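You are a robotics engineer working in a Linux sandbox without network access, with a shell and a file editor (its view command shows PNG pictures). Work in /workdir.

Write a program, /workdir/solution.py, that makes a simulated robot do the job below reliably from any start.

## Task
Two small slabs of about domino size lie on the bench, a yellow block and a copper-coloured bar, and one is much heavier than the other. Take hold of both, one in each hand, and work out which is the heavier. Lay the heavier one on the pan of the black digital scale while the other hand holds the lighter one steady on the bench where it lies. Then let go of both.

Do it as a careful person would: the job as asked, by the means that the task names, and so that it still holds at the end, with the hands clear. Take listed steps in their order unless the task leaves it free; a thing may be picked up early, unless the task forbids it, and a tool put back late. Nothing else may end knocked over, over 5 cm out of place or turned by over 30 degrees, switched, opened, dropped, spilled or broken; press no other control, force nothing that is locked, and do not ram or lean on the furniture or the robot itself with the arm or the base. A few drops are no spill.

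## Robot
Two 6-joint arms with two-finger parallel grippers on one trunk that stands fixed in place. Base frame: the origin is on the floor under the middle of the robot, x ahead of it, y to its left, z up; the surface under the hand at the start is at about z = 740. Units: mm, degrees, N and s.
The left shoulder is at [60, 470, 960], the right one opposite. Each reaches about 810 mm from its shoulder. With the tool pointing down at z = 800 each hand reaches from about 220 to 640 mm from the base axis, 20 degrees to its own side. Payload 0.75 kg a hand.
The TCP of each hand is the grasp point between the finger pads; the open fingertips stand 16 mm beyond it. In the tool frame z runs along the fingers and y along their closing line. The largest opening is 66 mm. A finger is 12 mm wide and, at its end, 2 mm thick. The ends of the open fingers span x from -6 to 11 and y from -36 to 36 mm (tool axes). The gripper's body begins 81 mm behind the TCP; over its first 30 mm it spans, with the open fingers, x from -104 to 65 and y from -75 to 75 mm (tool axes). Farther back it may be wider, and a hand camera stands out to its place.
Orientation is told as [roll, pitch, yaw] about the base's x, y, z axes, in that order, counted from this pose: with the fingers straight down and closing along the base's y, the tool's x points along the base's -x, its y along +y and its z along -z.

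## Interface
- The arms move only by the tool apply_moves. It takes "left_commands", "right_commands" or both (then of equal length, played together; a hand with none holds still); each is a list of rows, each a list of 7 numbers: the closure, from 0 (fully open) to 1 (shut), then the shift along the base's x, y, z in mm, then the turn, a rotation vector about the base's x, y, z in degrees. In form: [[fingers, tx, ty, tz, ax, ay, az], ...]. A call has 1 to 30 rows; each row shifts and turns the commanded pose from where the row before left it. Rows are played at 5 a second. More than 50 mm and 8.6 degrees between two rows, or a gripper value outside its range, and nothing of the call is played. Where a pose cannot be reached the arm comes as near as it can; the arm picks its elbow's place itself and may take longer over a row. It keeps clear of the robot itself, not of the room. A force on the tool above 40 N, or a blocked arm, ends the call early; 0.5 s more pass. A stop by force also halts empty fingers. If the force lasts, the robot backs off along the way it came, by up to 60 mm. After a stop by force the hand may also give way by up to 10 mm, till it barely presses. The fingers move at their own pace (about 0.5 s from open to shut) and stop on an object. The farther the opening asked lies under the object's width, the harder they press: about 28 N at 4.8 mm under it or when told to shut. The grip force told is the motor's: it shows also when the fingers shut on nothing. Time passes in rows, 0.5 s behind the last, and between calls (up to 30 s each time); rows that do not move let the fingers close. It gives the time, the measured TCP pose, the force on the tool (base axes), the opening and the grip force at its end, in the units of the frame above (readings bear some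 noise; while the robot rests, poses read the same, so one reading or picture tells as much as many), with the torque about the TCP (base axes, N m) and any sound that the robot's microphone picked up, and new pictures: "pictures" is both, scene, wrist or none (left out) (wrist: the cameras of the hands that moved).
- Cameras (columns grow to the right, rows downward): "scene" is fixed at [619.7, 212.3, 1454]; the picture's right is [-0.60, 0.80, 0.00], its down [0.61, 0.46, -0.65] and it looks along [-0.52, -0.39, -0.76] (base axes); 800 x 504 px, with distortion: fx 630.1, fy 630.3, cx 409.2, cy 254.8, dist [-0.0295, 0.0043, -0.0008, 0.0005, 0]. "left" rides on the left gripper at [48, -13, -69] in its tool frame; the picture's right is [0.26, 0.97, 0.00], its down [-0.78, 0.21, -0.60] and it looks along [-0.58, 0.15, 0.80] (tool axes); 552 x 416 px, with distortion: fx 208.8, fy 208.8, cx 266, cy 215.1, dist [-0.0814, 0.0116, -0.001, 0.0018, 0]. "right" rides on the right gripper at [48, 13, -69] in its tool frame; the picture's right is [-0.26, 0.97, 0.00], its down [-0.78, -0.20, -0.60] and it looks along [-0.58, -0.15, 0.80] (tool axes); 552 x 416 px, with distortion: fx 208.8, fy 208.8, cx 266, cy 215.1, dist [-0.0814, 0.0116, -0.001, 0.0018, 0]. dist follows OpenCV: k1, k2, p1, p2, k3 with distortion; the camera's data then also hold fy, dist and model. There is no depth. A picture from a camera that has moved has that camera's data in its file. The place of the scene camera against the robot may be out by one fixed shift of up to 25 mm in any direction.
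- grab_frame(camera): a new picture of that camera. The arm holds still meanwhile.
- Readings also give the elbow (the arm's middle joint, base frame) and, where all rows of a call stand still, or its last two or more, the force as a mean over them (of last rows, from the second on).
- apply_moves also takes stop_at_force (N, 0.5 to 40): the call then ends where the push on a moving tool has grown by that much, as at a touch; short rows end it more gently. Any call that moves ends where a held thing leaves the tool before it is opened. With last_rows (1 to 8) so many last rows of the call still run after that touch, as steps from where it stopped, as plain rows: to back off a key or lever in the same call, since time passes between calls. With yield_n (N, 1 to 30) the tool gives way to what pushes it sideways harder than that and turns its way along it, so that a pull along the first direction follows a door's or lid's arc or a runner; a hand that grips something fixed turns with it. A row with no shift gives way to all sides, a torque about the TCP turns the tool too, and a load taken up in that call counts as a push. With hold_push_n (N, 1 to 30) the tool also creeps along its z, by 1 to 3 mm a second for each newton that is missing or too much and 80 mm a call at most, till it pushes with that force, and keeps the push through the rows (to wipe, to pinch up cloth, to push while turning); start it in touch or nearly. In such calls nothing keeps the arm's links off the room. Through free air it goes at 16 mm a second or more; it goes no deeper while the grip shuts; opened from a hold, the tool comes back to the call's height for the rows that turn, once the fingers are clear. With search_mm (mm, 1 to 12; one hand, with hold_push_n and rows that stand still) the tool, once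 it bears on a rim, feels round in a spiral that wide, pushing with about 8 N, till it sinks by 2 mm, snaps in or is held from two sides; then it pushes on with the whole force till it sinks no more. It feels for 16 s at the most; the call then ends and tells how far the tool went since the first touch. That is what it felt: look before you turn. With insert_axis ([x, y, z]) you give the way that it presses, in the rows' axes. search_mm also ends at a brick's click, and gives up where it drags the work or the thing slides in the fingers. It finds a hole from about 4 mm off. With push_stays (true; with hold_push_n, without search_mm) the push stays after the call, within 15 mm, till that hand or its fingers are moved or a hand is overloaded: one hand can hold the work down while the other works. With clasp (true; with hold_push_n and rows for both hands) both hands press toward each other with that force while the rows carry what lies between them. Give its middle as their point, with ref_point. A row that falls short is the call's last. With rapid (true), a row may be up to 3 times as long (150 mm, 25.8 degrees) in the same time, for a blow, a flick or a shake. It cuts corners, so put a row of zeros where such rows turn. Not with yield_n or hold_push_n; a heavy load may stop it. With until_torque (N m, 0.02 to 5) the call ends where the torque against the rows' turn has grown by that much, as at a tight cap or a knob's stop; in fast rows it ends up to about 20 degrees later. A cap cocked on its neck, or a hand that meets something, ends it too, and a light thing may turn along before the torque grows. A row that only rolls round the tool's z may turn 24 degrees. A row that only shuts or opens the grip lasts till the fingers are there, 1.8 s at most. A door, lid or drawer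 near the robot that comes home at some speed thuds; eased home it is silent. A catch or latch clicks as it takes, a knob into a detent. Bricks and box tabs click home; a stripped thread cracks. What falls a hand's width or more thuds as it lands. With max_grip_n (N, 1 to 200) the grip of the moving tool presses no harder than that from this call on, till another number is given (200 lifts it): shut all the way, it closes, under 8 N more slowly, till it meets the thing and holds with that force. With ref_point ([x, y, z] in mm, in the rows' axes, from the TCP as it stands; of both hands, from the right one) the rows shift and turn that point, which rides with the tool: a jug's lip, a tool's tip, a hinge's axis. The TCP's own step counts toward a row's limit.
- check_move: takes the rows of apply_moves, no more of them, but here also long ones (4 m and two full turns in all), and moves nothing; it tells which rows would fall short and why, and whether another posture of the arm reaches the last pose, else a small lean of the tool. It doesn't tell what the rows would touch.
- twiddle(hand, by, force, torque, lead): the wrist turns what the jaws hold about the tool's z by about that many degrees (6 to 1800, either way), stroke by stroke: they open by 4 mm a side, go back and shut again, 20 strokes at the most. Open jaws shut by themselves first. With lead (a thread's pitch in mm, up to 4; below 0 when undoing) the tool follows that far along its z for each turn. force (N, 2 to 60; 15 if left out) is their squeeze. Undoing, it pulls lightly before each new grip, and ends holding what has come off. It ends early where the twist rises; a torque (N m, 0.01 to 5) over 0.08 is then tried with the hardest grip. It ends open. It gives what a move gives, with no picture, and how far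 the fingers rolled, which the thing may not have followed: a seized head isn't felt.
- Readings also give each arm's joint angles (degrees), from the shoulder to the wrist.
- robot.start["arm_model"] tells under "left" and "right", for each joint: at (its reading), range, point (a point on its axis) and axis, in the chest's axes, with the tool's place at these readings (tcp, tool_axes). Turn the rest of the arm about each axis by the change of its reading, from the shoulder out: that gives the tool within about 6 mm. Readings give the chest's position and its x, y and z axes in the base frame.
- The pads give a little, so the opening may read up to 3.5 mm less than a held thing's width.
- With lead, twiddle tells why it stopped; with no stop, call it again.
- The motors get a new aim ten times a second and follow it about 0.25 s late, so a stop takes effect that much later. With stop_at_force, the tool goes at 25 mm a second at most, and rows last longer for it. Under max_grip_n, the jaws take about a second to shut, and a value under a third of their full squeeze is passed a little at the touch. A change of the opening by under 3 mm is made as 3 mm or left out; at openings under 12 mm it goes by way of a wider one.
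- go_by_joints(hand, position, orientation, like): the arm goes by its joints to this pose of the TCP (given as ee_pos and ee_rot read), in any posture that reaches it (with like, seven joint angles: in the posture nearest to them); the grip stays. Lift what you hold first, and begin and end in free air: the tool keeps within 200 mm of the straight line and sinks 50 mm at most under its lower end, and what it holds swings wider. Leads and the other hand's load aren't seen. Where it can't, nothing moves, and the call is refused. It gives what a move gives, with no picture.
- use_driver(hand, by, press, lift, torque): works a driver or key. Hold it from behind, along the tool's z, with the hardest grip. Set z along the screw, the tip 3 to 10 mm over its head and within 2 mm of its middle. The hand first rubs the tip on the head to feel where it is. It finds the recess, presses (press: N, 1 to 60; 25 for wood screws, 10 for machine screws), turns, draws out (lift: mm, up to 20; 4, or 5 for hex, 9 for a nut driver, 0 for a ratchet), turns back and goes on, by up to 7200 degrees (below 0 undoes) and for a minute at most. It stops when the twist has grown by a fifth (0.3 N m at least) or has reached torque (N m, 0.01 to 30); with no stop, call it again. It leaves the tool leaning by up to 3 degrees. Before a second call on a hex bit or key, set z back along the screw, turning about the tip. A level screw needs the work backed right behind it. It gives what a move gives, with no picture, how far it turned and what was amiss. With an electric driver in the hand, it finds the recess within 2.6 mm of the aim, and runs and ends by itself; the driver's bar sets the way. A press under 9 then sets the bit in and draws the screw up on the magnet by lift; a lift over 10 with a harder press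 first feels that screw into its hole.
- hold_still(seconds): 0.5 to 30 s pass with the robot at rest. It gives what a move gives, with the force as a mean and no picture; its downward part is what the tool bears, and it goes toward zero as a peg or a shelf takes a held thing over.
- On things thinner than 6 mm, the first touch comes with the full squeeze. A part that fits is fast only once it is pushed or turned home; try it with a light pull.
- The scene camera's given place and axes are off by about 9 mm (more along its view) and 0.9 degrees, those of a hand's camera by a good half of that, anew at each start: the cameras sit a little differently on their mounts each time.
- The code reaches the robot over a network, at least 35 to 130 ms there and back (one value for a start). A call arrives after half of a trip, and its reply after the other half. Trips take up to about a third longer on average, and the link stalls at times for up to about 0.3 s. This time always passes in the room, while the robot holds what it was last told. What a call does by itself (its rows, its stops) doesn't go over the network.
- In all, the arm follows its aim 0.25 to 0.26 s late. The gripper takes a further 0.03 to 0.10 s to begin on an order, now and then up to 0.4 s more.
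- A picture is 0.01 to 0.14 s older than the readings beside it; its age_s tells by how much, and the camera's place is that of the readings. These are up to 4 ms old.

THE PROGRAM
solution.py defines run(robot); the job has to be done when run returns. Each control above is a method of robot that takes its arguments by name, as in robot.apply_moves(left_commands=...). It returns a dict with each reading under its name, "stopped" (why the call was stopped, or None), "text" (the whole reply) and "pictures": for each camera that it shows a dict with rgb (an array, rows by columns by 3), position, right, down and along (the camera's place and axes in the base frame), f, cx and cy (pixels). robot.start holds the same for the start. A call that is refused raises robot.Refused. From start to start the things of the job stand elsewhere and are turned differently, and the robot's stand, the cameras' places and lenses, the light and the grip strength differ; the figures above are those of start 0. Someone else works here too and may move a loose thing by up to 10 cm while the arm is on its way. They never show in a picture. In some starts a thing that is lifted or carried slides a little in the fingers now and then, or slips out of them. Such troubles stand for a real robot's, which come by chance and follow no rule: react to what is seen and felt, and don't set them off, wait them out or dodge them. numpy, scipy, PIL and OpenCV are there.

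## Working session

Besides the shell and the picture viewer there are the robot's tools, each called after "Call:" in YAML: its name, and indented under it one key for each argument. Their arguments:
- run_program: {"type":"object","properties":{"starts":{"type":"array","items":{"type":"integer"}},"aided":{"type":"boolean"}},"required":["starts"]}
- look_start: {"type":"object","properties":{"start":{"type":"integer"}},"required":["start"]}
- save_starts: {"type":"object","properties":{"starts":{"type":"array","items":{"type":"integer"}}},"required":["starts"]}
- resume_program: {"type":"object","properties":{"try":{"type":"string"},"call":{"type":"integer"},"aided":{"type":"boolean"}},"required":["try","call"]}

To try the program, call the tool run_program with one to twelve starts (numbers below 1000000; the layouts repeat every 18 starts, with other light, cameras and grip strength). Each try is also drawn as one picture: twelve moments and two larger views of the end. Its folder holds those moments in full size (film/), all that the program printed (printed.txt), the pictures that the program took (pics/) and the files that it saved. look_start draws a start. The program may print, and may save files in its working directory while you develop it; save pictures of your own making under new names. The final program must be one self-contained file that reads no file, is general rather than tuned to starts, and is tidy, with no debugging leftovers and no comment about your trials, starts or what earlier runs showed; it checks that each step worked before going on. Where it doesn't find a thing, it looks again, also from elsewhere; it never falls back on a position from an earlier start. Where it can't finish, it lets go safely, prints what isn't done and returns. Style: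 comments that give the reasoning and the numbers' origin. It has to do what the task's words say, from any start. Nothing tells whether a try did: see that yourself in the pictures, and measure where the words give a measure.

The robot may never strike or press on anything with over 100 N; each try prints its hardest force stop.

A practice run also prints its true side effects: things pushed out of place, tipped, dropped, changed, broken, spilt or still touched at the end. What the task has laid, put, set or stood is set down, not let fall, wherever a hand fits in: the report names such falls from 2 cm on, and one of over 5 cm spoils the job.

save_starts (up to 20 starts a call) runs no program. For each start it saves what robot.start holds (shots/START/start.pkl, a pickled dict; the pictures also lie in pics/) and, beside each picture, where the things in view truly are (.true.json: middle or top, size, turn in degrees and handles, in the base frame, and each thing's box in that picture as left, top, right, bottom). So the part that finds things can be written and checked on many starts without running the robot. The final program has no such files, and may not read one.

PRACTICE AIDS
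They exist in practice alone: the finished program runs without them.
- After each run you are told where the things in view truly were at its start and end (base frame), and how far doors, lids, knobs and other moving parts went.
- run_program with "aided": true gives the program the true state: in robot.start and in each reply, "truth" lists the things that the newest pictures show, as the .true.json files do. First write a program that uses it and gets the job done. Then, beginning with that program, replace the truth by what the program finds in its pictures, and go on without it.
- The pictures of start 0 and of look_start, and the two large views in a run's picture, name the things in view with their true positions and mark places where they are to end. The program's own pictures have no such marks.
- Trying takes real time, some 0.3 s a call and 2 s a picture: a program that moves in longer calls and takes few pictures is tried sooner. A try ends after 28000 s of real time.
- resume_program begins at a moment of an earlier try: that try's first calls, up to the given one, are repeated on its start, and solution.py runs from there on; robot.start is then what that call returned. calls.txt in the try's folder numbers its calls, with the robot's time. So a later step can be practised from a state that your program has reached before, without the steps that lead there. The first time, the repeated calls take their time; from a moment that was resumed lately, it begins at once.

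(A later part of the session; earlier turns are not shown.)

Call:
run_program:
  starts: [0,7]

```text
start 0: the program ran to its end; ended at 242 s after 228 calls; force stops 0; side effects: none; picture: runs/008_start0/film.png
truly, at the start (base frame, mm): beeswax block middle [348.0, 80.0, 747.0], turned -139.0 degrees; copper ingot middle [275.0, -339.0, 744.0], turned 16.0 degrees; kitchen scale pan top [408.0, -106.0, 758.0], turned -90.0 degrees; lid middle [588.0, -443.0, 1053.0], turned 90.0 degrees; water bottle middle [588.0, -443.0, 899.0], turned 90.0 degrees; kitchen scale middle [390.0, -106.0, 749.0], turned -90.0 degrees; kitchen scale tare button middle [304.0, -161.0, 759.0], slid to -0.0 (shut 0.0, open 2.0); long plastic wrapper middle [605.0, -263.0, 743.0], its own corners [[644.0, -413.0, 746.0], [588.0, -110.0, 740.0], [563.0, -114.0, 742.0], [619.0, -416.0, 740.0]], 100% lying open; brass filigree ornament middle [647.0, -240.0, 749.0], turned 82.0 degrees
truly, at the end (base frame, mm): beeswax block middle [346.0, 84.0, 747.0], turned -139.0 degrees; copper ingot middle [404.0, -104.0, 762.0], turned 152.0 degrees; kitchen scale pan top [408.0, -106.0, 758.0], turned -90.0 degrees; kitchen scale tare button middle [304.0, -161.0, 759.0], slid to -0.0 (shut 0.0, open 2.0); desk lamp middle [609.0, 384.0, 968.0], turned 90.0 degrees; lid middle [588.0, -443.0, 1053.0], turned 90.0 degrees; water bottle middle [588.0, -443.0, 899.0], turned 90.0 degrees; kitchen scale middle [390.0, -106.0, 749.0], turned -90.0 degrees; long plastic wrapper middle [605.0, -263.0, 743.0], its own corners [[644.0, -413.0, 746.0], [588.0, -110.0, 740.0], [563.0, -114.0, 742.0], [619.0, -416.0, 740.0]], 100% lying open; brass filigree ornament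 middle [647.0, -240.0, 749.0], turned 82.0 degrees
truly, parts that move: kitchen scale tare button slides from 0 (shut) to 2 (open) mm: -0 at the start, -0 to -0 on the way, -0 at the end; desk lamp switch slides from 0 (shut) to 2 (open) mm: -0 at the start, -0 to -0 on the way, -0 at the end
the copper bar weighs about 0.81 N
the yellow block weighs about 0.13 N
done: the copper bar lies on the scale
calls 228 t 241.9

start 7: the program ran to its end; ended at 236 s after 242 calls; force stops 0; side effects: none; picture: runs/008_start7/film.png
truly, at the start (base frame, mm): beeswax block middle [399.0, 5.0, 747.0], turned 53.0 degrees; copper ingot middle [279.0, -321.0, 744.0], turned 30.0 degrees; kitchen scale pan top [408.0, -122.0, 758.0], turned -90.0 degrees; water bottle middle [588.0, -393.0, 899.0], turned 90.0 degrees; kitchen scale tare button middle [304.0, -177.0, 759.0], slid to -0.0 (shut 0.0, open 2.0); kitchen scale middle [390.0, -122.0, 749.0], turned -90.0 degrees; long plastic wrapper middle [605.0, -213.0, 743.0], its own corners [[644.0, -363.0, 746.0], [588.0, -60.0, 740.0], [563.0, -64.0, 742.0], [619.0, -366.0, 740.0]], 100% lying open; brass filigree ornament middle [647.0, -190.0, 749.0], turned 82.0 degrees; black pin vice middle [670.0, -429.0, 752.0], turned 90.0 degrees; flat file middle [678.0, -336.0, 748.0], turned 90.0 degrees
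truly, at the end (base frame, mm): beeswax block middle [398.0, 6.0, 747.0], turned 52.0 degrees; copper ingot middle [404.0, -157.0, 762.0], turned -56.0 degrees; kitchen scale pan top [408.0, -122.0, 758.0], turned -90.0 degrees; kitchen scale tare button middle [304.0, -177.0, 759.0], slid to -0.0 (shut 0.0, open 2.0); lid middle [588.0, -393.0, 1053.0], turned 90.0 degrees; desk lamp middle [609.0, 368.0, 968.0], turned 90.0 degrees; water bottle middle [588.0, -393.0, 899.0], turned 90.0 degrees; kitchen scale middle [390.0, -122.0, 749.0], turned -90.0 degrees; long plastic wrapper middle [605.0, -213.0, 743.0], its own corners [[644.0, -363.0, 746.0], [588.0, -60.0, 740.0], [563.0, -64.0, 742.0], [619.0, -366.0, 740.0]], 100% lying open
truly, parts that move: kitchen scale tare button slides from 0 (shut) to 2 (open) mm: -0 at the start, -0 to -0 on the way, -0 at the end; desk lamp switch slides from 0 (shut) to 2 (open) mm: -0 at the start, -0 to -0 on the way, -0 at the end
the copper bar weighs about 0.60 N
the yellow block weighs about 0.24 N
done: the copper bar lies on the scale
calls 242 t 236.3
```

View /workdir/runs/008_start7/film.png

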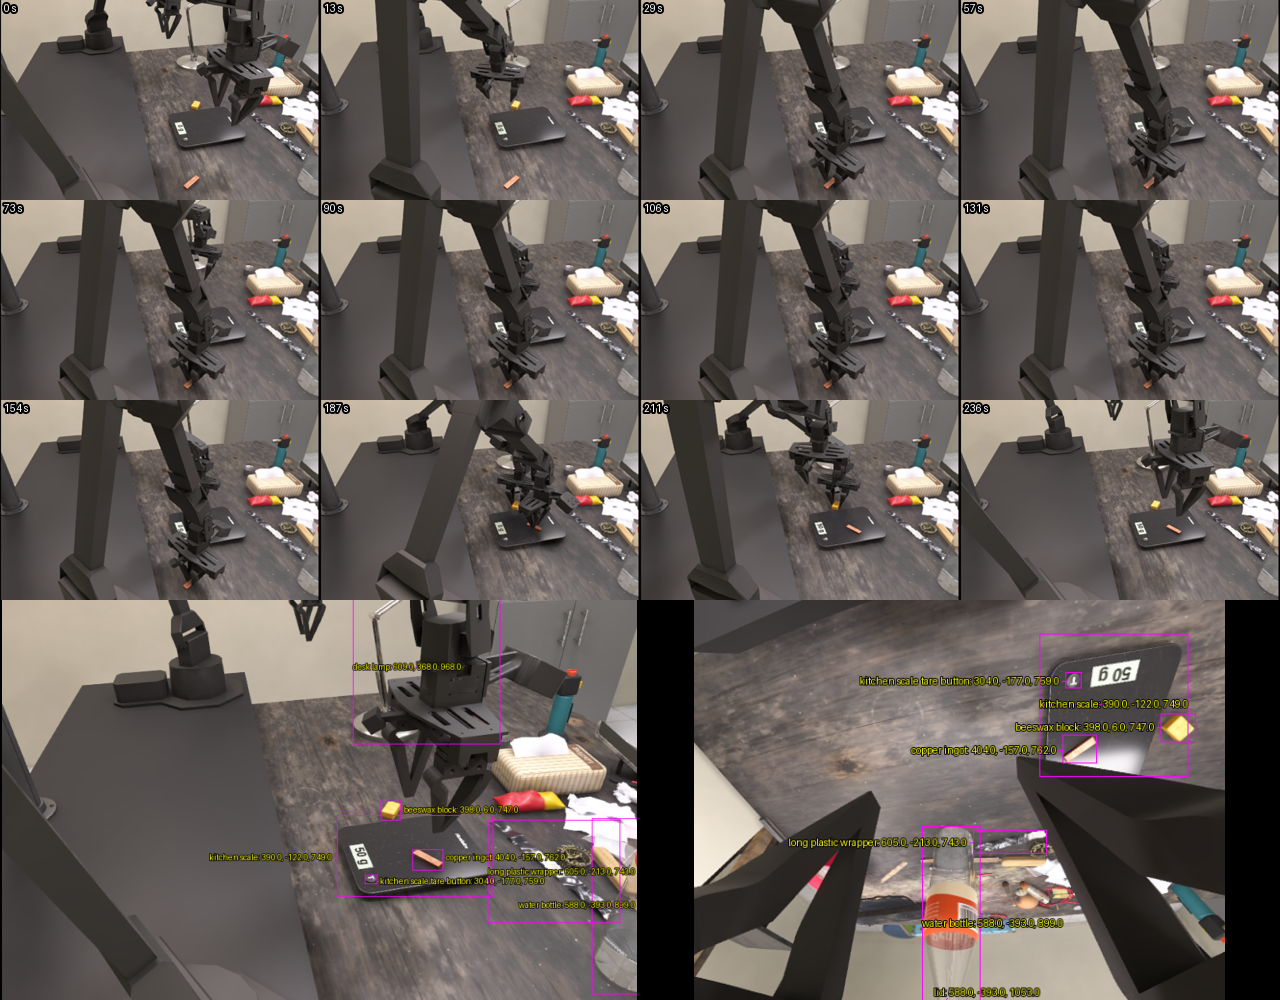

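```bash
cd /workdir && cut -c1-150 runs/008_start0/trace.txt | sed 's/^ *//' | head -150
```

```text
#1 t2.9 l n11 g0.00 d[12.8, 326.8, -31.7, 0.0, 0.0, 0.0] -> tip[299.7, 330.1, 994.2] rot[0.2, 1.3, -0.1] F[12.3, -6.9, 3.2] gap66.1 
go(L,[300.0, 330.0, 990.0, 0.0, 0.0]) = None
#2 t4.1 l n3 g0.00 d[0.0, 0.0, 0.0, 0.0, 0.0, 0.0] -> tip[299.5, 331.0, 993.9] rot[0.2, 1.3, 0.0] F[11.0, -7.5, 4.0] gap66.1 
#3 t4.1 grab_frame {'camera': 'left'}
#4 t6.0 r n3 g0.00 d[-36.7, 40.9, -31.8, 0.0, 0.0, 0.0] -> tip[301.4, -331.8, 987.3] rot[-0.6, 1.0, 0.1] F[12.7, 5.6, 4.5] gap66.1 
go(R,[300.0, -330.0, 990.0, 0.0, 0.0]) = None
#5 t7.2 r n3 g0.00 d[0.0, 0.0, 0.0, 0.0, 0.0, 0.0] -> tip[300.6, -331.5, 986.7] rot[-0.6, 1.0, 0.1] F[12.5, 6.2, 4.8] gap66.1 
#6 t7.2 grab_frame {'camera': 'right'}
#7 t7.2 grab_frame {'camera': 'scene'}
find(scale,v) = [318.9, -115.1, 0.0]
find(block,v) = [363.5, 71.0, 41.2]
find(bar,v) = [289.0, -347.8, 15.9]
#8 t11.1 r n9 g0.00 d[-0.1, 195.1, -68.5, 8.0, -14.6, 53.8] -> tip[301.7, -139.6, 921.9] rot[0.8, -16.1, 53.4] F[-8.5, -11.8, -1.1] gap66.1 
go(R,[304.6, -134.8, 918.0, 53.9, 16.0]) = None
#9 t11.1 grab_frame {'camera': 'right'}
find(scale,v,[318.9, -115.1, 0.0],170) = [302.9, -101.1, 0.0]
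search(,scale,R) = True
#10 t12.5 r n3 g0.00 d[3.1, 41.6, -73.9, -0.5, -0.6, 3.0] -> tip[302.9, -98.9, 847.6] rot[-0.2, -16.0, 56.8] F[-7.2, -12.0, 2.7] gap66.1 
go(R,[304.8, -98.2, 848.0, 56.6, 16.0]) = None
#11 t12.5 grab_frame {'camera': 'right'}
find(scale,v,[302.9, -101.1, 0.0],45.00) = [303.3, -102.7, 0.0]
#12 t13.8 r n2 g0.00 d[0.0, 0.0, 30.4, 0.0, 0.0, 0.0] -> tip[301.5, -100.2, 860.9] rot[-0.1, -14.4, 57.3] F[-2.6, -0.7, -10.4] gap66.1 
#13 t14.6 r n1 g0.00 d[0.0, 0.0, 17.1, 0.0, 0.0, 0.0] -> tip[303.0, -99.1, 877.6] rot[-0.1, -14.4, 57.4] F[-1.3, -1.2, -8.8] gap66.1 
#14 t17.3 r n9 g0.00 d[-36.3, -259.9, 22.3, 1.1, -1.1, -29.3] -> tip[274.7, -352.0, 916.5] rot[-0.1, -18.1, 28.0] F[10.8, 6.8, 0.1] gap66.1 
#15 t18.1 r n1 g0.00 d[-6.6, -7.0, -16.5, -0.9, 1.9, 0.1] -> tip[266.9, -360.7, 904.8] rot[0.2, -16.5, 27.8] F[3.7, 3.6, 7.0] gap66.1 
go(R,[267.5, -359.3, 900.0, 28.1, 16.0]) = None
#16 t18.1 grab_frame {'camera': 'right'}
find(bar,v,[289.0, -347.8, 15.9],170) = [275.0, -336.6, 17.1]
search(,bar,R) = True
plan_grip(,bar) = ([275.0, -336.6, 740.0, 17.1, 0.0],14.00)
#17 t19.7 r n3 g0.00 d[12.4, 25.8, -64.9, -6.5, 15.1, -10.8] -> tip[270.0, -339.3, 839.5] rot[-0.1, -0.3, 17.3] F[-8.8, -7.7, 0.0] gap66.1 
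go(R,[275.0, -336.6, 840.0, 17.1, 0.0],10) = None
#18 t19.7 grab_frame {'camera': 'right'}
find(bar,v,[275.0, -336.6, 17.1],45.00) = [274.6, -336.4, 16.2]
#19 t20.9 r n2 g0.00 d[4.6, 2.9, -44.5, 0.0, 0.0, 0.0] -> tip[280.7, -331.7, 797.4] rot[0.0, -0.5, 17.3] F[3.6, 0.8, 6.4] gap66.1 
#20 t21.8 r n1 g0.00 d[-6.1, -4.8, -2.4, 0.0, 0.0, 0.0] -> tip[272.4, -336.6, 791.5] rot[-0.2, 0.3, 17.3] F[5.8, 5.6, 0.3] gap66.1 
go(R,[274.6, -336.4, 795.0, 16.2, 0.0],6) = None
#21 t21.8 grab_frame {'camera': 'right'}
find(bar,v,[274.6, -336.4, 16.2],45.00) = [275.5, -337.0, 17.2]
#22 t22.8 r n1 g0.00 d[3.1, -0.4, -24.5, 0.0, 0.0, 0.0] -> tip[276.0, -335.9, 771.3] rot[0.0, -0.5, 17.3] F[3.2, 3.7, 7.5] gap66.1 
#23 t23.7 r n1 g0.00 d[-0.5, -1.1, -4.3, 0.0, 0.0, 0.0] -> tip[275.5, -336.7, 765.6] rot[0.0, -0.5, 17.3] F[4.0, 4.1, 7.5] gap66.1 
go(R,[275.5, -337.0, 767.0, 17.2, 0.0],4) = None
#24 t23.7 grab_frame {'camera': 'right'}
find(bar,v,[275.5, -337.0, 17.2],45.00) = [275.5, -337.5, 16.2]
#25 t25.3 r n3 g0.48 d[0.0, 0.0, 0.0, 0.0, 0.0, 0.0] -> tip[275.2, -337.2, 764.9] rot[0.0, -0.5, 17.3] F[2.4, 1.9, 7.2] gap33.9 
go(R,[275.5, -337.5, 767.0, 16.2, 0.0]) = None
#26 t26.3 r n2 g0.48 d[0.3, -0.3, -13.9, 0.0, 0.0, 0.0] -> tip[274.9, -337.1, 753.0] rot[0.0, -0.5, 17.3] F[4.0, 3.3, 7.9] gap33.9 
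go(R,[275.5, -337.5, 751.0, 16.2, 0.0]) = None
#27 t27.2 r n1 g0.48 d[0.0, 0.0, -1.6, 0.0, 0.0, 0.0] -> tip[274.9, -337.1, 751.0] rot[0.0, -0.5, 17.3] F[2.9, 2.3, 7.0] gap33.9 
#28 t28.0 r n1 g0.48 d[0.0, 0.0, -1.6, 0.0, 0.0, 0.0] -> tip[274.9, -337.8, 749.4] rot[0.0, -0.5, 17.3] F[2.7, 3.4, 7.8] gap33.9 
#29 t28.8 r n1 g0.48 d[0.0, 0.0, -1.6, 0.0, 0.0, 0.0] -> tip[275.0, -338.2, 747.6] rot[0.0, -0.5, 17.3] F[3.5, 2.9, 7.3] gap33.9 
#30 t29.7 r n1 g0.48 d[0.0, 0.0, -1.6, 0.0, 0.0, 0.0] -> tip[275.0, -338.2, 746.1] rot[0.0, -0.4, 17.3] F[3.1, 1.7, 8.0] gap33.9 
#31 t30.5 r n1 g0.48 d[0.0, 0.0, -1.6, 0.0, 0.0, 0.0] -> tip[275.1, -338.8, 744.7] rot[0.0, -0.4, 17.3] F[3.1, 3.8, 7.3] gap33.9 
#32 t31.4 r n1 g0.48 d[0.0, 0.0, -1.6, 0.0, 0.0, 0.0] -> tip[274.4, -338.8, 742.2] rot[-0.1, -0.3, 17.3] F[0.6, 0.5, 6.8] gap33.9 
#33 t32.2 r n1 g0.48 d[0.0, 0.0, -1.6, 0.0, 0.0, 0.0] -> tip[274.4, -338.7, 741.1] rot[0.0, -0.4, 17.3] F[1.1, 2.7, 6.8] gap33.9 
#34 t33.0 r n1 g0.48 d[0.0, 0.0, -1.6, 0.0, 0.0, 0.0] -> tip[274.6, -339.2, 739.6] rot[0.0, -0.4, 17.3] F[0.8, 1.5, 13.0] gap33.9 
#35 t33.9 r n1 g0.48 d[0.0, 0.0, -1.6, 0.0, 0.0, 0.0] -> tip[274.6, -339.2, 739.5] rot[0.0, -0.4, 17.3] F[-0.2, -1.1, 19.0] gap33.9 
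sink_to(R,730.00) = (True,14.40)
#36 t34.7 r n1 g0.48 d[0.0, 0.0, 9.5, 0.0, 0.0, 0.0] -> tip[270.4, -341.5, 740.2] rot[-0.3, 0.8, 17.3] F[5.9, 3.3, -12.1] gap33.9 
#37 t35.5 r n1 g0.48 d[0.0, 0.0, 8.7, 0.0, 0.0, 0.0] -> tip[269.7, -342.1, 747.7] rot[-0.4, 1.1, 17.3] F[4.1, 0.6, -11.8] gap33.9 
#38 t36.4 r n1 g0.48 d[0.0, 0.0, -3.0, 0.0, 0.0, 0.0] -> tip[269.9, -342.0, 747.9] rot[-0.4, 1.0, 17.3] F[0.5, 1.0, -2.0] gap33.9 
#39 t37.2 r n1 g0.48 d[0.0, 0.0, -3.0, 0.0, 0.0, 0.0] -> tip[272.1, -340.6, 747.9] rot[-0.2, 0.2, 17.3] F[2.0, -0.3, 3.1] gap33.9 
#40 t38.0 r n1 g0.48 d[0.0, 0.0, -1.6, 0.0, 0.0, 0.0] -> tip[273.7, -339.7, 747.9] rot[-0.1, -0.2, 17.3] F[-0.6, -0.9, 8.1] gap33.9 
#41 t38.8 r n1 g0.48 d[0.0, 0.0, -1.6, 0.0, 0.0, 0.0] -> tip[273.9, -339.4, 745.8] rot[-0.1, -0.3, 17.3] F[0.7, 1.3, 7.8] gap33.9 
#42 t39.6 r n1 g0.48 d[0.0, 0.0, -1.6, 0.0, 0.0, 0.0] -> tip[273.6, -339.6, 744.8] rot[-0.1, -0.2, 17.3] F[-1.0, 0.3, 7.8] gap33.9 
#43 t40.5 r n1 g0.48 d[0.0, 0.0, -1.6, 0.0, 0.0, 0.0] -> tip[274.0, -339.6, 743.5] rot[-0.1, -0.3, 17.3] F[1.5, 1.6, 7.4] gap33.9 
#44 t41.4 r n1 g0.48 d[0.0, 0.0, -1.6, 0.0, 0.0, 0.0] -> tip[274.4, -339.6, 741.9] rot[0.0, -0.4, 17.3] F[2.4, 1.1, 7.2] gap33.9 
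#45 t42.2 r n1 g0.48 d[0.0, 0.0, -0.9, 0.0, 0.0, 0.0] -> tip[274.1, -339.6, 740.8] rot[-0.1, -0.3, 17.3] F[0.2, 0.3, 7.2] gap33.9 
sink_to(R,740.98) = (False,14.90)
#46 t46.3 r n17 g0.48 d[0.0, 0.0, 14.9, 0.0, 0.0, 0.0] -> tip[269.6, -342.3, 749.1] rot[-0.4, 0.9, 17.3] F[3.3, 2.4, -11.3] gap33.9 
#47 t47.1 r n1 g0.48 d[0.0, 0.0, -8.0, 0.0, 0.0, 0.0] -> tip[273.3, -340.2, 749.0] rot[-0.1, -0.2, 17.3] F[-1.3, -0.5, 7.2] gap33.9 
#48 t47.9 r n1 g0.48 d[0.0, 0.0, -1.6, 0.0, 0.0, 0.0] -> tip[273.0, -340.3, 746.5] rot[-0.1, -0.1, 17.3] F[-1.5, -1.6, 7.4] gap33.9 
#49 t48.7 r n1 g0.48 d[0.0, 0.0, -1.6, 0.0, 0.0, 0.0] -> tip[273.2, -340.6, 745.4] rot[-0.1, -0.1, 17.3] F[-1.3, -0.4, 6.9] gap33.9 
#50 t49.5 r n1 g0.48 d[0.0, 0.0, -1.6, 0.0, 0.0, 0.0] -> tip[273.1, -340.2, 743.4] rot[-0.1, -0.1, 17.3] F[-0.6, -1.2, 7.6] gap33.9 
#51 t50.4 r n1 g0.48 d[0.0, 0.0, -1.6, 0.0, 0.0, 0.0] -> tip[273.4, -340.3, 741.1] rot[-0.1, -0.2, 17.3] F[-1.1, -1.3, 7.2] gap33.9 
sink_to(R,740.98) = (False,6.40)
heft(,R) = -11.71
#52 t54.4 r n17 g0.48 d[0.0, 0.0, 14.9, 0.0, 0.0, 0.0] -> tip[269.5, -342.5, 749.3] rot[-0.4, 0.9, 17.3] F[3.8, 3.7, -11.6] gap33.9 
#53 t55.3 r n1 g0.48 d[0.0, 0.0, -8.0, 0.0, 0.0, 0.0] -> tip[273.2, -340.5, 749.1] rot[-0.1, -0.2, 17.3] F[-0.9, -0.3, 8.1] gap33.9 
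#54 t56.1 r n1 g0.48 d[0.0, 0.0, -1.6, 0.0, 0.0, 0.0] -> tip[272.9, -340.5, 747.2] rot[-0.1, -0.1, 17.3] F[-2.9, 0.0, 7.2] gap33.9 
#55 t57.1 r n1 g0.48 d[0.0, 0.0, -1.6, 0.0, 0.0, 0.0] -> tip[273.0, -340.6, 745.5] rot[-0.1, -0.1, 17.3] F[-1.6, -0.4, 7.1] gap33.9 
#56 t57.9 r n1 g0.48 d[0.0, 0.0, -1.6, 0.0, 0.0, 0.0] -> tip[273.0, -340.6, 744.3] rot[-0.1, -0.1, 17.3] F[-3.5, -0.1, 7.4] gap33.9 
#57 t58.8 r n1 g0.48 d[0.0, 0.0, -1.6, 0.0, 0.0, 0.0] -> tip[272.6, -340.9, 741.9] rot[-0.1, 0.0, 17.3] F[-2.8, -3.2, 7.4] gap33.9 
#58 t59.6 r n1 g0.48 d[0.0, 0.0, -0.9, 0.0, 0.0, 0.0] -> tip[272.9, -340.7, 741.5] rot[-0.1, -0.1, 17.3] F[-2.1, -2.1, 7.8] gap33.9 
#59 t60.4 r n1 g0.48 d[0.0, 0.0, -0.8, 0.0, 0.0, 0.0] -> tip[272.9, -340.2, 739.9] rot[-0.1, -0.1, 17.3] F[-2.0, -2.7, 8.1] gap33.9 
sink_to(R,740.98) = (False,8.12)
heft(,R) = -11.71
#60 t64.4 r n17 g0.48 d[0.0, 0.0, 14.9, 0.0, 0.0, 0.0] -> tip[269.1, -342.3, 746.1] rot[-0.4, 1.1, 17.2] F[2.1, 0.9, -11.2] gap33.9 
#61 t65.2 r n1 g0.48 d[0.0, 0.0, -8.0, 0.0, 0.0, 0.0] -> tip[272.8, -340.0, 746.3] rot[-0.1, 0.0, 17.2] F[1.2, 1.2, 4.8] gap33.9 
#62 t66.1 r n1 g0.48 d[0.0, 0.0, -1.6, 0.0, 0.0, 0.0] -> tip[273.3, -339.8, 745.0] rot[-0.1, -0.2, 17.3] F[-1.4, 1.3, 7.2] gap33.9 
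#63 t66.9 r n1 g0.48 d[0.0, 0.0, -1.6, 0.0, 0.0, 0.0] -> tip[273.1, -339.6, 743.4] rot[-0.1, -0.1, 17.3] F[-3.8, -0.7, 7.2] gap33.9 
#64 t67.7 r n1 g0.48 d[0.0, 0.0, -1.6, 0.0, 0.0, 0.0] -> tip[273.1, -339.9, 742.1] rot[-0.1, -0.2, 17.3] F[-2.3, -0.5, 7.9] gap33.9 
#65 t68.5 r n1 g0.48 d[0.0, 0.0, -1.1, 0.0, 0.0, 0.0] -> tip[273.2, -339.8, 740.2] rot[-0.1, -0.1, 17.3] F[-2.6, -1.4, 7.7] gap33.9 
sink_to(R,740.98) = (False,5.91)
heft(,R) = -11.78
#66 t68.5 grab_frame {'camera': 'right'}
find(bar,v,[275.5, -337.5, 16.2],45.00) = [275.4, -337.7, 16.2]
#67 t70.2 r n3 g1.00 d[0.0, 0.0, 0.0, 0.0, 0.0, 0.0] -> tip[273.8, -339.5, 740.0] rot[-0.1, -0.3, 17.3] F[0.3, -0.3, 7.7] gap12.9 
take(,bar) = None
#68 t72.6 l n9 g0.00 d[46.1, -239.9, -96.0, -6.9, -14.5, -52.8] -> tip[348.4, 95.4, 900.3] rot[-0.2, -15.9, -52.6] F[-8.4, 12.1, 0.9] gap66.1 
go(L,[348.7, 90.4, 900.0, -52.7, 16.0]) = None
#69 t72.6 grab_frame {'camera': 'left'}
find(block,v,[363.5, 71.0, 41.2],170) = [353.9, 66.5, 41.5]
search(,block,L) = True
plan_grip(,block) = ([353.9, 66.5, 740.0, 41.5, 0.0],24.00)
#70 t76.4 l n14 g0.00 d[8.6, -28.5, -60.4, 1.5, 14.0, 94.2] -> tip[352.8, 63.7, 840.7] rot[0.6, -1.5, 40.8] F[-11.4, 15.0, 0.2] gap66.1 
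go(L,[353.9, 66.5, 840.0, 41.5, 0.0],10) = None
#71 t76.4 grab_frame {'camera': 'left'}
find(block,v,[353.9, 66.5, 41.5],45.00) = [349.7, 70.9, 41.9]
#72 t77.6 l n2 g0.00 d[-3.1, 7.2, -45.7, 0.0, 0.0, 0.0] -> tip[352.1, 67.6, 799.2] rot[0.4, -1.4, 41.0] F[1.1, -2.3, 6.1] gap66.1 
go(L,[349.7, 70.9, 795.0, 41.9, 0.0],6) = None
#73 t77.6 grab_frame {'camera': 'left'}
find(block,v,[349.7, 70.9, 41.9],45.00) = [348.0, 71.5, 41.4]
#74 t78.8 l n2 g0.00 d[-4.2, 3.9, -32.2, 0.0, 0.0, 0.0] -> tip[348.6, 72.0, 766.1] rot[0.4, -1.4, 41.2] F[2.7, -2.8, 5.7] gap66.1 
go(L,[348.0, 71.5, 767.0, 41.4, 0.0],4) = None
#75 t78.8 grab_frame {'camera': 'left'}
find(block,v,[348.0, 71.5, 41.4],45.00) = [347.0, 72.2, 41.7]
#76 t80.4 l n3 g0.33 d[0.0, 0.0, 0.0, 0.0, 0.0, 0.0] -> tip[348.0, 72.9, 764.8] rot[0.5, -1.4, 41.2] F[2.8, -2.2, 4.4] gap44.0 
go(L,[347.0, 72.2, 767.0, 41.7, 0.0]) = None
#77 t81.4 l n2 g0.33 d[-1.1, -0.6, -13.8, 0.0, 0.0, 0.0] -> tip[346.7, 72.7, 753.5] rot[0.3, -1.4, 41.2] F[2.6, -2.1, 5.7] gap44.0 
go(L,[347.0, 72.2, 751.0, 41.7, 0.0]) = None
#78 t82.3 l n1 g0.33 d[0.0, 0.0, -1.6, 0.0, 0.0, 0.0] -> tip[346.0, 73.4, 750.2] rot[0.5, -1.4, 41.2] F[-0.5, 1.4, 5.7] gap44.0 
#79 t83.1 l n1 g0.33 d[0.0, 0.0, -1.6, 0.0, 0.0, 0.0] -> tip[346.5, 72.4, 749.3] rot[0.3, -1.3, 41.2] F[2.2, -2.7, 4.1] gap44.0 
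#80 t83.9 l n1 g0.33 d[0.0, 0.0, -1.6, 0.0, 0.0, 0.0] -> tip[346.6, 72.9, 748.5] rot[0.2, -1.3, 41.2] F[1.7, -2.5, 5.3] gap44.0 
#81 t84.8 l n1 g0.33 d[0.0, 0.0, -1.6, 0.0, 0.0, 0.0] -> tip[346.3, 73.2, 745.9] rot[0.2, -1.3, 41.2] F[1.4, -2.3, 5.6] gap44.0 
#82 t85.6 l n1 g0.33 d[0.0, 0.0, -1.6, 0.0, 0.0, 0.0] -> tip[346.2, 72.9, 744.2] rot[0.2, -1.3, 41.2] F[2.0, -2.5, 5.0] gap44.0 
#83 t86.4 l n1 g0.33 d[0.0, 0.0, -1.6, 0.0, 0.0, 0.0] -> tip[345.8, 73.8, 742.3] rot[0.5, -1.4, 41.2] F[-1.6, 1.8, 5.6] gap44.0 
#84 t87.2 l n1 g0.33 d[0.0, 0.0, -1.6, 0.0, 0.0, 0.0] -> tip[345.5, 74.2, 740.2] rot[0.5, -1.4, 41.2] F[-2.2, 4.8, 8.3] gap44.0 
#85 t88.1 l n1 g0.33 d[0.0, 0.0, -1.6, 0.0, 0.0, 0.0] -> tip[345.6, 74.0, 740.2] rot[0.5, -1.4, 41.2] F[-2.5, 4.0, 9.0] gap43.4 
#86 t88.9 l n1 g0.33 d[0.0, 0.0, -1.6, 0.0, 0.0, 0.0] -> tip[345.7, 74.0, 740.1] rot[0.5, -1.4, 41.2] F[-5.2, 6.1, 11.2] gap43.4 
sink_to(L,730.00) = (True,14.40)
#87 t89.7 l n1 g0.33 d[0.0, 0.0, 9.5, 0.0, 0.0, 0.0] -> tip[345.4, 74.3, 740.3] rot[0.6, -1.4, 41.2] F[-1.0, 2.5, 0.1] gap44.2 
#88 t90.5 l n1 g0.33 d[0.0, 0.0, 9.3, 0.0, 0.0, 0.0] -> tip[343.0, 77.8, 740.8] rot[1.7, -1.5, 41.2] F[0.2, -1.0, -6.5] gap44.2 
#89 t91.4 l n1 g0.33 d[0.0, 0.0, 8.8, 0.0, 0.0, 0.0] -> tip[341.4, 80.1, 742.2] rot[2.6, -1.6, 41.2] F[5.1, -7.8, -10.5] gap44.0 
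#90 t92.2 l n1 g0.33 d[0.0, 0.0, 7.4, 0.0, 0.0, 0.0] -> tip[341.2, 80.6, 748.7] rot[2.7, -1.6, 41.2] F[5.1, -5.3, -8.9] gap44.0 
#91 t93.0 l n1 g0.33 d[0.0, 0.0, -3.0, 0.0, 0.0, 0.0] -> tip[341.2, 80.5, 749.0] rot[2.7, -1.6, 41.2] F[4.2, -5.4, -6.9] gap44.0 
#92 t93.8 l n1 g0.33 d[0.0, 0.0, -3.0, 0.0, 0.0, 0.0] -> tip[341.3, 80.2, 749.2] rot[2.6, -1.6, 41.2] F[4.0, -4.4, -4.9] gap44.0 
#93 t94.7 l n1 g0.33 d[0.0, 0.0, -3.0, 0.0, 0.0, 0.0] -> tip[342.3, 78.6, 749.4] rot[2.1, -1.6, 41.2] F[3.0, -2.5, -1.7] gap44.0 
#94 t95.5 l n1 g0.33 d[0.0, 0.0, -3.0, 0.0, 0.0, 0.0] -> tip[342.8, 77.7, 749.6] rot[1.9, -1.5, 41.2] F[1.2, -1.0, -0.8] gap44.0 
#95 t96.4 l n1 g0.33 d[0.0, 0.0, -3.0, 0.0, 0.0, 0.0] -> tip[343.9, 76.2, 749.2] rot[1.4, -1.5, 41.2] F[3.4, -5.3, 1.0] gap44.0 
#96 t97.2 l n1 g0.33 d[0.0, 0.0, -1.6, 0.0, 0.0, 0.0] -> tip[344.2, 75.6, 749.1] rot[1.2, -1.5, 41.2] F[1.1, -2.2, 1.0] gap44.0 
#97 t98.0 l n1 g0.33 d[0.0, 0.0, -1.6, 0.0, 0.0, 0.0] -> tip[344.3, 75.5, 749.2] rot[1.1, -1.4, 41.2] F[2.4, -4.1, 2.0] gap44.0 
#98 t98.8 l n1 g0.33 d[0.0, 0.0, -1.6, 0.0, 0.0, 0.0] -> tip[345.0, 74.8, 748.9] rot[0.8, -1.4, 41.2] F[4.4, -5.3, 2.9] gap44.0 
#99 t99.7 l n1 g0.33 d[0.0, 0.0, -1.6, 0.0, 0.0, 0.0] -> tip[344.9, 74.8, 748.7] rot[0.8, -1.4, 41.2] F[0.0, 2.3, 4.3] gap44.0 
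#100 t100.5 l n1 g0.33 d[0.0, 0.0, -1.6, 0.0, 0.0, 0.0] -> tip[345.2, 74.5, 748.5] rot[0.7, -1.4, 41.2] F[-1.7, 2.4, 4.1] gap44.0 
#101 t101.3 l n1 g0.33 d[0.0, 0.0, -1.6, 0.0, 0.0, 0.0] -> tip[345.1, 74.1, 746.9] rot[0.7, -1.4, 41.2] F[-4.7, 5.0, 6.3] gap44.0 
#102 t102.2 l n1 g0.33 d[0.0, 0.0, -1.6, 0.0, 0.0, 0.0] -> tip[345.2, 74.2, 745.7] rot[0.7, -1.4, 41.2] F[-4.5, 5.7, 4.8] gap44.0 
#103 t103.0 l n1 g0.33 d[0.0, 0.0, -1.6, 0.0, 0.0, 0.0] -> tip[345.4, 74.3, 744.0] rot[0.6, -1.4, 41.2] F[-3.2, 5.3, 5.9] gap44.0 
#104 t103.8 l n1 g0.33 d[0.0, 0.0, -1.6, 0.0, 0.0, 0.0] -> tip[345.3, 74.4, 742.7] rot[0.7, -1.4, 41.2] F[-4.1, 5.9, 6.4] gap44.0 
#105 t104.7 l n1 g0.33 d[0.0, 0.0, -1.1, 0.0, 0.0, 0.0] -> tip[345.4, 73.7, 741.3] rot[0.5, -1.4, 41.2] F[0.6, 0.2, 5.5] gap44.0 
```

```bash
cd /workdir && grep -n "heft(" runs/008_start*/trace.txt | cut -d: -f1,3 | tr '\n' ' ' | sed 's/runs.008_//g; s/.trace.txt://g'; echo; sed 's/^ *//' runs/008_start0/trace.txt | awk '/take\(,block/{f=1} f' | cut -c1-135 | sed 's/, 0.0, 0.0, 0.0\]/]/; s/, /,/g' | head -125
```

```text
start0  heft(,R) = -11.71 start0  heft(,R) = -11.71 start0  heft(,R) = -11.78 start0  heft(,L) = -9.11 start0  heft(,L) = -8.93 start0  heft(,L) = -9.02 start0  heft(,R) = -12.40 start0  heft(,L) = -9.38 start0  heft(,R) = -12.68 start0  heft(,L) = -8.91 start7  heft(,R) = -10.06 start7  heft(,R) = -10.12 start7  heft(,R) = -10.24 start7  heft(,L) = -7.63 start7  heft(,L) = -7.58 start7  heft(,L) = -7.75 start7  heft(,R) = -10.57 start7  heft(,L) = -7.90 start7  heft(,R) = -10.92 start7  heft(,L) = -7.89 
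take(,block) = None
#130 t138.5 r n17 g1.00 d[0.0,0.0,14.9] -> tip[269.2,-342.3,746.8] rot[-0.5,1.3,17.3] F[2.4,1.0,-12.5] gap12.9 
#131 t139.3 r n1 g1.00 d[0.0,0.0,-8.0] -> tip[273.1,-339.7,746.5] rot[-0.2,0.1,17.3] F[2.2,2.5,4.4] gap12.9 
#132 t140.2 r n1 g1.00 d[0.0,0.0,-1.6] -> tip[273.5,-339.4,746.2] rot[-0.1,0.0,17.3] F[-1.1,0.6,7.3] gap12.9 
#133 t141.1 r n1 g1.00 d[0.0,0.0,-1.6] -> tip[273.3,-339.9,744.5] rot[-0.2,0.1,17.3] F[-1.3,-0.9,6.0] gap12.9 
#134 t141.9 r n1 g1.00 d[0.0,0.0,-1.6] -> tip[273.1,-339.5,742.9] rot[-0.1,0.0,17.3] F[-0.5,-1.8,8.1] gap12.9 
#135 t142.8 r n1 g1.00 d[0.0,0.0,-1.6] -> tip[274.0,-339.4,742.0] rot[-0.1,-0.2,17.3] F[0.4,2.3,7.5] gap12.9 
#136 t143.6 r n1 g1.00 d[0.0,0.0,-1.0] -> tip[273.1,-340.1,740.0] rot[-0.2,0.1,17.3] F[-3.1,-2.0,8.2] gap12.9 
sink_to(R,740.98) = (False,7.41)
heft(,R) = -12.40
#137 t147.6 l n17 g1.00 d[0.0,0.0,30.5] -> tip[340.6,80.5,747.0] rot[2.8,-1.6,41.3] F[2.6,-3.3,-8.9] gap23.8 
#138 t148.4 l n1 g1.00 d[0.0,0.0,-23.1] -> tip[344.8,74.2,746.2] rot[0.8,-1.4,41.3] F[-4.3,6.0,5.5] gap23.8 
#139 t149.3 l n1 g1.00 d[0.0,0.0,-1.6] -> tip[345.5,73.4,744.8] rot[0.6,-1.4,41.3] F[-2.8,3.3,5.0] gap23.8 
#140 t150.1 l n1 g1.00 d[0.0,0.0,-1.6] -> tip[345.2,73.9,742.8] rot[0.8,-1.4,41.3] F[-4.6,7.7,5.6] gap23.8 
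#141 t150.9 l n1 g1.00 d[0.0,0.0,-1.2] -> tip[345.7,73.0,742.5] rot[0.5,-1.4,41.2] F[0.0,0.6,4.2] gap23.8 
#142 t151.8 l n1 g1.00 d[0.0,0.0,-0.9] -> tip[345.9,72.5,742.3] rot[0.3,-1.3,41.2] F[1.5,-1.1,4.7] gap23.8 
#143 t152.6 l n1 g1.00 d[0.0,0.0,-0.8] -> tip[345.4,72.9,740.5] rot[0.5,-1.4,41.2] F[-1.3,1.6,6.0] gap23.8 
sink_to(L,741.64) = (False,6.10)
heft(,L) = -9.38
#144 t156.6 r n17 g1.00 d[0.0,0.0,14.9] -> tip[269.1,-341.8,747.3] rot[-0.5,1.3,17.3] F[3.2,-0.1,-11.6] gap12.9 
#145 t157.4 r n1 g1.00 d[0.0,0.0,-8.0] -> tip[272.6,-339.5,747.2] rot[-0.2,0.2,17.3] F[-1.9,0.0,5.7] gap12.9 
#146 t158.3 r n1 g1.00 d[0.0,0.0,-1.6] -> tip[273.5,-339.0,746.9] rot[-0.1,-0.1,17.3] F[-0.4,2.0,7.8] gap12.9 
#147 t159.1 r n1 g1.00 d[0.0,0.0,-1.6] -> tip[273.7,-340.1,744.8] rot[-0.1,0.0,17.3] F[-1.1,0.8,7.0] gap12.9 
#148 t160.0 r n1 g1.00 d[0.0,0.0,-1.6] -> tip[273.7,-340.4,743.2] rot[-0.2,0.1,17.3] F[-0.9,-1.2,7.2] gap12.9 
#149 t160.8 r n1 g1.00 d[0.0,0.0,-1.6] -> tip[273.8,-340.0,740.9] rot[-0.1,0.0,17.3] F[-1.8,1.5,7.1] gap12.9 
sink_to(R,740.98) = (False,6.40)
heft(,R) = -12.68
#150 t164.9 l n17 g1.00 d[0.0,0.0,30.5] -> tip[340.3,80.1,750.1] rot[2.8,-1.6,41.2] F[1.3,-2.7,-9.1] gap23.8 
#151 t165.8 l n1 g1.00 d[0.0,0.0,-23.1] -> tip[345.0,73.6,749.4] rot[0.5,-1.4,41.2] F[2.9,-3.1,4.5] gap23.8 
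#152 t166.6 l n1 g1.00 d[0.0,0.0,-1.6] -> tip[345.3,73.2,748.9] rot[0.4,-1.4,41.2] F[0.4,-1.2,4.8] gap23.8 
#153 t167.4 l n1 g1.00 d[0.0,0.0,-1.6] -> tip[345.3,73.1,746.7] rot[0.4,-1.4,41.2] F[-0.4,-0.5,5.0] gap23.8 
#154 t168.3 l n1 g1.00 d[0.0,0.0,-1.6] -> tip[345.3,73.0,745.4] rot[0.4,-1.4,41.2] F[-0.1,-0.4,5.3] gap23.8 
#155 t169.1 l n1 g1.00 d[0.0,0.0,-1.6] -> tip[345.3,73.2,743.8] rot[0.4,-1.4,41.2] F[0.4,-0.8,6.0] gap23.8 
#156 t169.9 l n1 g1.00 d[0.0,0.0,-1.6] -> tip[345.2,73.2,742.1] rot[0.4,-1.4,41.2] F[-0.5,-0.6,5.6] gap23.8 
#157 t170.8 l n1 g1.00 d[0.0,0.0,-0.8] -> tip[345.2,73.3,741.0] rot[0.4,-1.4,41.2] F[0.5,0.1,5.5] gap23.8 
sink_to(L,741.64) = (False,8.80)
heft(,L) = -8.91
PRINT the copper bar weighs about 0.81 N
PRINT the yellow block weighs about 0.13 N
#158 t171.6 l n1 g1.00 d[0.0,0.0,-1.6] -> tip[345.2,73.2,740.4] rot[0.4,-1.3,41.3] F[-0.4,-0.9,6.9] gap23.8 
#159 t172.4 l n1 g1.00 d[0.0,0.0,-1.6] -> tip[345.5,73.0,740.2] rot[0.3,-1.3,41.3] F[-2.5,3.0,11.1] gap23.8 
sink_to(L,730.00) = (True,3.20)
#160 t173.2 l n1 g1.00 d[0.0,0.0,2.0] -> tip[345.6,72.8,740.3] rot[0.2,-1.3,41.3] F[-2.7,4.4,8.2] gap23.8 
ease_off(L,9.50) = None
#161 t173.2 grab_frame {'camera': 'scene'}
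find(scale,v) = [318.9,-115.1,0.0]
follow_scale() = False
#162 t174.6 r n2 g1.00 d[0.0,0.0,34.5] -> tip[268.7,-344.1,766.5] rot[-0.5,1.4,17.2] F[-0.6,0.9,-10.9] gap12.9 
#163 t175.4 r n1 g1.00 d[0.0,0.0,8.0] -> tip[267.5,-344.4,773.9] rot[-0.6,1.7,17.3] F[-3.0,-0.5,-12.0] gap12.9 
#164 t176.9 r n4 g1.00 d[27.2,27.5,0.6,0.6,0.2,26.8] -> tip[299.1,-316.5,781.5] rot[0.7,0.2,43.6] F[-9.5,-6.5,1.6] gap12.9 
go(R,[295.4,-318.1,774.5,44.2,-1.7]) = None
#165 t178.4 r n4 g1.00 d[23.1,26.0,-7.1,-1.7,0.3,27.4] -> tip[322.9,-291.7,773.9] rot[0.2,1.6,71.1] F[-10.2,-8.2,2.1] gap12.
go(R,[323.4,-291.7,774.5,71.0,-1.7]) = None
#166 t179.8 r n4 g1.00 d[26.9,26.5,0.6,-0.2,-0.2,26.8] -> tip[350.6,-265.0,774.8] rot[0.6,1.4,97.6] F[-11.0,-9.5,1.3] gap12.
go(R,[351.4,-265.4,774.5,97.9,-1.7]) = None
#167 t181.4 r n4 g1.00 d[27.1,25.5,-0.3,-0.2,-0.7,27.2] -> tip[381.0,-239.3,772.9] rot[0.0,1.5,124.8] F[-8.5,-7.7,2.7] gap12
go(R,[379.3,-239.0,774.5,124.7,-1.7]) = None
#168 t183.0 r n4 g1.00 d[25.3,25.5,1.6,-0.1,-0.1,26.8] -> tip[405.0,-213.2,773.8] rot[-0.1,1.6,151.8] F[-13.3,-11.0,2.3] gap
go(R,[407.3,-212.7,774.5,151.6,-1.7]) = None
#169 t184.2 r n3 g1.00 d[0.8,36.8,0.7] -> tip[407.0,-177.5,774.1] rot[0.1,1.6,152.1] F[-12.3,-11.5,2.5] gap12.9 
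go(R,[405.8,-176.4,774.5,151.7,-1.6]) = None
#170 t185.4 r n3 g1.00 d[-0.5,38.0,0.4] -> tip[407.3,-138.4,772.8] rot[0.1,1.6,152.1] F[-12.6,-14.4,1.9] gap12.9
go(R,[406.5,-139.5,774.5,151.7,-1.7]) = None
#171 t186.6 r n3 g1.00 d[-0.0,35.7,1.7] -> tip[407.1,-102.5,775.0] rot[0.2,1.6,152.2] F[-12.9,-16.1,2.1] gap12.9
go(R,[407.3,-102.7,774.5,151.6,-1.7]) = None
go(R,[407.3,-102.7,774.5,151.6,-1.7]) = None
#172 t186.6 grab_frame {'camera': 'scene'}
find(scale,v) = [320.0,-115.1,0.0]
follow_scale() = False
#173 t187.8 r n1 g1.00 d[0.0,0.0,-1.6] -> tip[407.2,-101.8,774.5] rot[0.2,1.6,152.2] F[-11.4,-14.1,2.3] gap12.9 
#174 t188.7 r n1 g1.00 d[0.0,0.0,-1.6] -> tip[407.0,-102.3,772.5] rot[0.4,1.6,152.2] F[-9.5,-9.7,3.5] gap12.9 
#175 t189.5 r n1 g1.00 d[0.0,0.0,-1.6] -> tip[407.5,-101.7,771.2] rot[0.3,1.6,152.2] F[-4.8,-6.0,3.9] gap12.9 
#176 t190.3 r n1 g1.00 d[0.0,0.0,-1.6] -> tip[407.3,-102.0,768.9] rot[0.4,1.6,152.2] F[-7.5,-8.5,4.4] gap12.9 
#177 t191.2 r n1 g1.00 d[0.0,0.0,-1.6] -> tip[407.3,-101.4,767.8] rot[0.3,1.6,152.2] F[-5.9,-5.1,4.2] gap12.9 
#178 t192.0 r n1 g1.00 d[0.0,0.0,-1.6] -> tip[407.4,-101.6,766.1] rot[0.4,1.6,152.2] F[-8.0,-8.8,4.7] gap12.9 
#179 t192.8 r n1 g1.00 d[0.0,0.0,-1.6] -> tip[408.4,-100.6,765.9] rot[0.0,1.7,152.2] F[0.2,-0.4,5.1] gap12.9 
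#180 t193.6 r n1 g1.00 d[0.0,0.0,-1.6] -> tip[408.6,-100.6,765.1] rot[0.0,1.7,152.2] F[-1.2,-0.7,3.9] gap12.9 
#181 t194.5 r n1 g1.00 d[0.0,0.0,-1.6] -> tip[408.4,-100.8,763.0] rot[0.0,1.7,152.2] F[-2.7,-2.8,4.0] gap12.9 
#182 t195.3 r n1 g1.00 d[0.0,0.0,-1.6] -> tip[408.5,-100.5,761.6] rot[0.0,1.7,152.2] F[-0.5,-1.3,4.4] gap12.9 
#183 t196.2 r n1 g1.00 d[0.0,0.0,-1.6] -> tip[408.3,-100.6,760.3] rot[0.0,1.7,152.2] F[-1.6,-1.7,4.8] gap12.9 
#184 t197.0 r n1 g1.00 d[0.0,0.0,-1.6] -> tip[408.0,-100.8,758.3] rot[0.2,1.6,152.2] F[-7.3,-8.4,5.3] gap12.9 
#185 t197.8 r n1 g1.00 d[0.0,0.0,-1.6] -> tip[408.6,-100.3,758.3] rot[0.0,1.7,152.2] F[-4.7,-5.4,6.6] gap12.9 
#186 t198.6 r n1 g1.00 d[0.0,0.0,-1.6] -> tip[408.8,-99.9,758.3] rot[-0.1,1.7,152.2] F[-2.4,-2.4,8.9] gap12.9 
sink_to(R,751.00) = (True,22.40)
#187 t199.5 r n1 g1.00 d[0.0,0.0,2.0] -> tip[409.0,-99.6,758.2] rot[-0.2,1.7,152.2] F[-0.6,-0.8,6.8] gap12.9 
#188 t200.3 r n1 g1.00 d[0.0,0.0,2.0] -> tip[409.0,-99.6,758.2] rot[-0.2,1.7,152.2] F[-1.4,-0.2,4.4] gap12.9 
#189 t201.1 r n1 g1.00 d[0.0,0.0,2.0] -> tip[409.0,-99.6,758.3] rot[-0.2,1.7,152.2] F[-2.1,-2.3,2.0] gap12.9 
#190 t202.0 r n1 g1.00 d[0.0,0.0,2.0] -> tip[408.4,-100.2,758.3] rot[0.0,1.7,152.2] F[-0.5,-0.2,0.0] gap12.9 
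#191 t202.8 r n1 g1.00 d[0.0,0.0,2.0] -> tip[408.0,-101.0,758.5] rot[0.2,1.6,152.2] F[0.8,-0.1,-0.5] gap12.9 
#192 t203.6 r n1 g1.00 d[0.0,0.0,2.0] -> tip[407.2,-101.9,758.3] rot[0.5,1.5,152.2] F[-2.7,-3.4,-0.2] gap12.9 
#193 t204.5 r n1 g1.00 d[0.0,0.0,2.0] -> tip[406.5,-102.6,758.4] rot[0.8,1.5,152.2] F[-0.8,-0.5,-2.4] gap12.9 
#194 t205.3 r n1 g1.00 d[0.0,0.0,2.0] -> tip[406.2,-102.9,758.5] rot[0.9,1.4,152.2] F[1.2,1.0,-3.0] gap12.9 
#195 t206.1 r n1 g1.00 d[0.0,0.0,2.0] -> tip[405.4,-104.0,758.7] rot[1.2,1.4,152.2] F[-3.9,-3.2,-3.7] gap12.9 
ease_off(R,-3) = None
#196 t207.3 r n3 g0.50 d[0.0,0.0,0.0] -> tip[405.5,-103.8,758.9] rot[1.2,1.3,152.2] F[0.9,0.1,-4.4] gap33.0 
#197 t208.3 r n2 g0.50 d[0.0,0.0,30.0] -> tip[402.6,-106.9,779.4] rot[2.3,1.1,152.2] F[-1.4,-1.0,-8.5] gap33.0 
#198 t209.2 r n1 g0.50 d[0.0,0.0,9.5] -> tip[403.2,-106.6,788.5] rot[2.4,1.0,152.2] F[-1.8,-2.4,-9.4] gap33.0 
release(,R) = None
#199 t210.6 r n3 g0.00 d[0.0,0.0,0.0] -> tip[403.5,-105.2,792.0] rot[2.1,1.0,152.2] F[-4.9,-4.3,-7.4] gap66.1 
#200 t210.6 grab_frame {'camera': 'right'}
find(bar,v,[408.8,-99.9,152.2],45.00) = [403.2,-102.6,152.9]
#201 t212.3 r n4 g0.00 d[0.0,0.0,86.0] -> tip[406.6,-102.3,874.2] rot[2.4,1.0,152.1] F[-1.6,-2.2,-9.0] gap66.1 
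#202 t213.1 r n1 g0.00 d[0.0,0.0,3.8] -> tip[406.6,-102.5,877.3] rot[2.5,1.0,152.1] F[-1.4,-0.9,-9.9] gap66.1 
#203 t216.5 r n14 g0.00 d[-115.4,-24.0,40.9,16.8,2.4,-95.6] -> tip[293.2,-121.2,931.9] rot[-3.2,-13.1,56.5] F[9.9,14.7,1.9] 
go(R,[289.9,-123.0,918.0,56.5,16.0]) = None
#204 t216.5 grab_frame {'camera': 'right'}
find(scale,v,[303.3,-102.7,0.0],170) = [303.3,-102.7,0.0]
search(,scale,R) = True
#205 t218.0 r n3 g0.00 d[12.4,20.3,-84.0,4.1,1.0,0.7] -> tip[304.8,-101.3,862.8] rot[0.0,-17.7,56.5] F[1.1,4.0,7.3] gap66.1 
#206 t218.8 r n1 g0.00 d[0.4,1.6,-14.8] -> tip[306.2,-99.8,847.0] rot[0.0,-17.8,56.5] F[1.8,3.2,6.5] gap66.1 
go(R,[305.2,-99.8,848.0,56.5,16.0]) = None
#207 t218.8 grab_frame {'camera': 'right'}
find(scale,v,[303.3,-102.7,0.0],45.00) = [303.5,-103.2,0.7]
#208 t220.1 r n2 g0.00 d[0.0,0.0,31.0] -> tip[301.6,-105.1,857.1] rot[0.0,-15.4,56.4] F[0.8,-2.3,-10.5] gap66.1 
#209 t220.9 r n1 g0.00 d[0.0,0.0,20.9] -> tip[302.8,-103.1,876.9] rot[0.0,-15.4,56.5] F[-1.2,-0.8,-8.7] gap66.1 
lay(,bar) = None
#210 t222.1 r n3 g0.00 d[0.0,0.0,63.1] -> tip[303.3,-102.5,940.3] rot[0.0,-15.4,56.5] F[0.0,-0.6,-9.6] gap66.1 
#211 t224.5 r n9 g0.00 d[0.4,-226.2,49.5,-7.0,13.0,-56.5] -> tip[304.2,-322.5,1008.6] rot[-0.6,-2.0,0.4] F[11.9,7.1,3.9] gap
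#212 t225.3 r n1 g0.00 d[-3.6,-7.7,-18.7,0.6,2.0,-0.4] -> tip[297.3,-332.0,991.9] rot[-0.5,0.4,-0.5] F[9.8,6.9,5.0] gap66.1 
go(R,[300.0,-330.0,990.0,0.0,0.0]) = None
#213 t226.2 l n1 g1.00 d[0.0,0.0,2.0] -> tip[346.2,72.5,740.5] rot[0.1,-1.3,41.3] F[-1.0,2.9,5.0] gap23.8 
#214 t227.1 l n1 g1.00 d[0.0,0.0,2.0] -> tip[346.0,72.8,740.5] rot[0.2,-1.3,41.3] F[0.4,0.5,2.3] gap23.8 
#215 t227.9 l n1 g1.00 d[0.0,0.0,2.0] -> tip[345.4,73.4,740.3] rot[0.5,-1.4,41.3] F[-3.1,3.5,1.3] gap23.8 
#216 t228.7 l n1 g1.00 d[0.0,0.0,2.0] -> tip[344.7,74.4,740.5] rot[0.7,-1.4,41.3] F[-2.6,2.7,0.0] gap23.8 
#217 t229.5 l n1 g1.00 d[0.0,0.0,2.0] -> tip[344.4,75.1,740.5] rot[1.0,-1.4,41.3] F[-0.7,1.7,-1.7] gap23.8 
```

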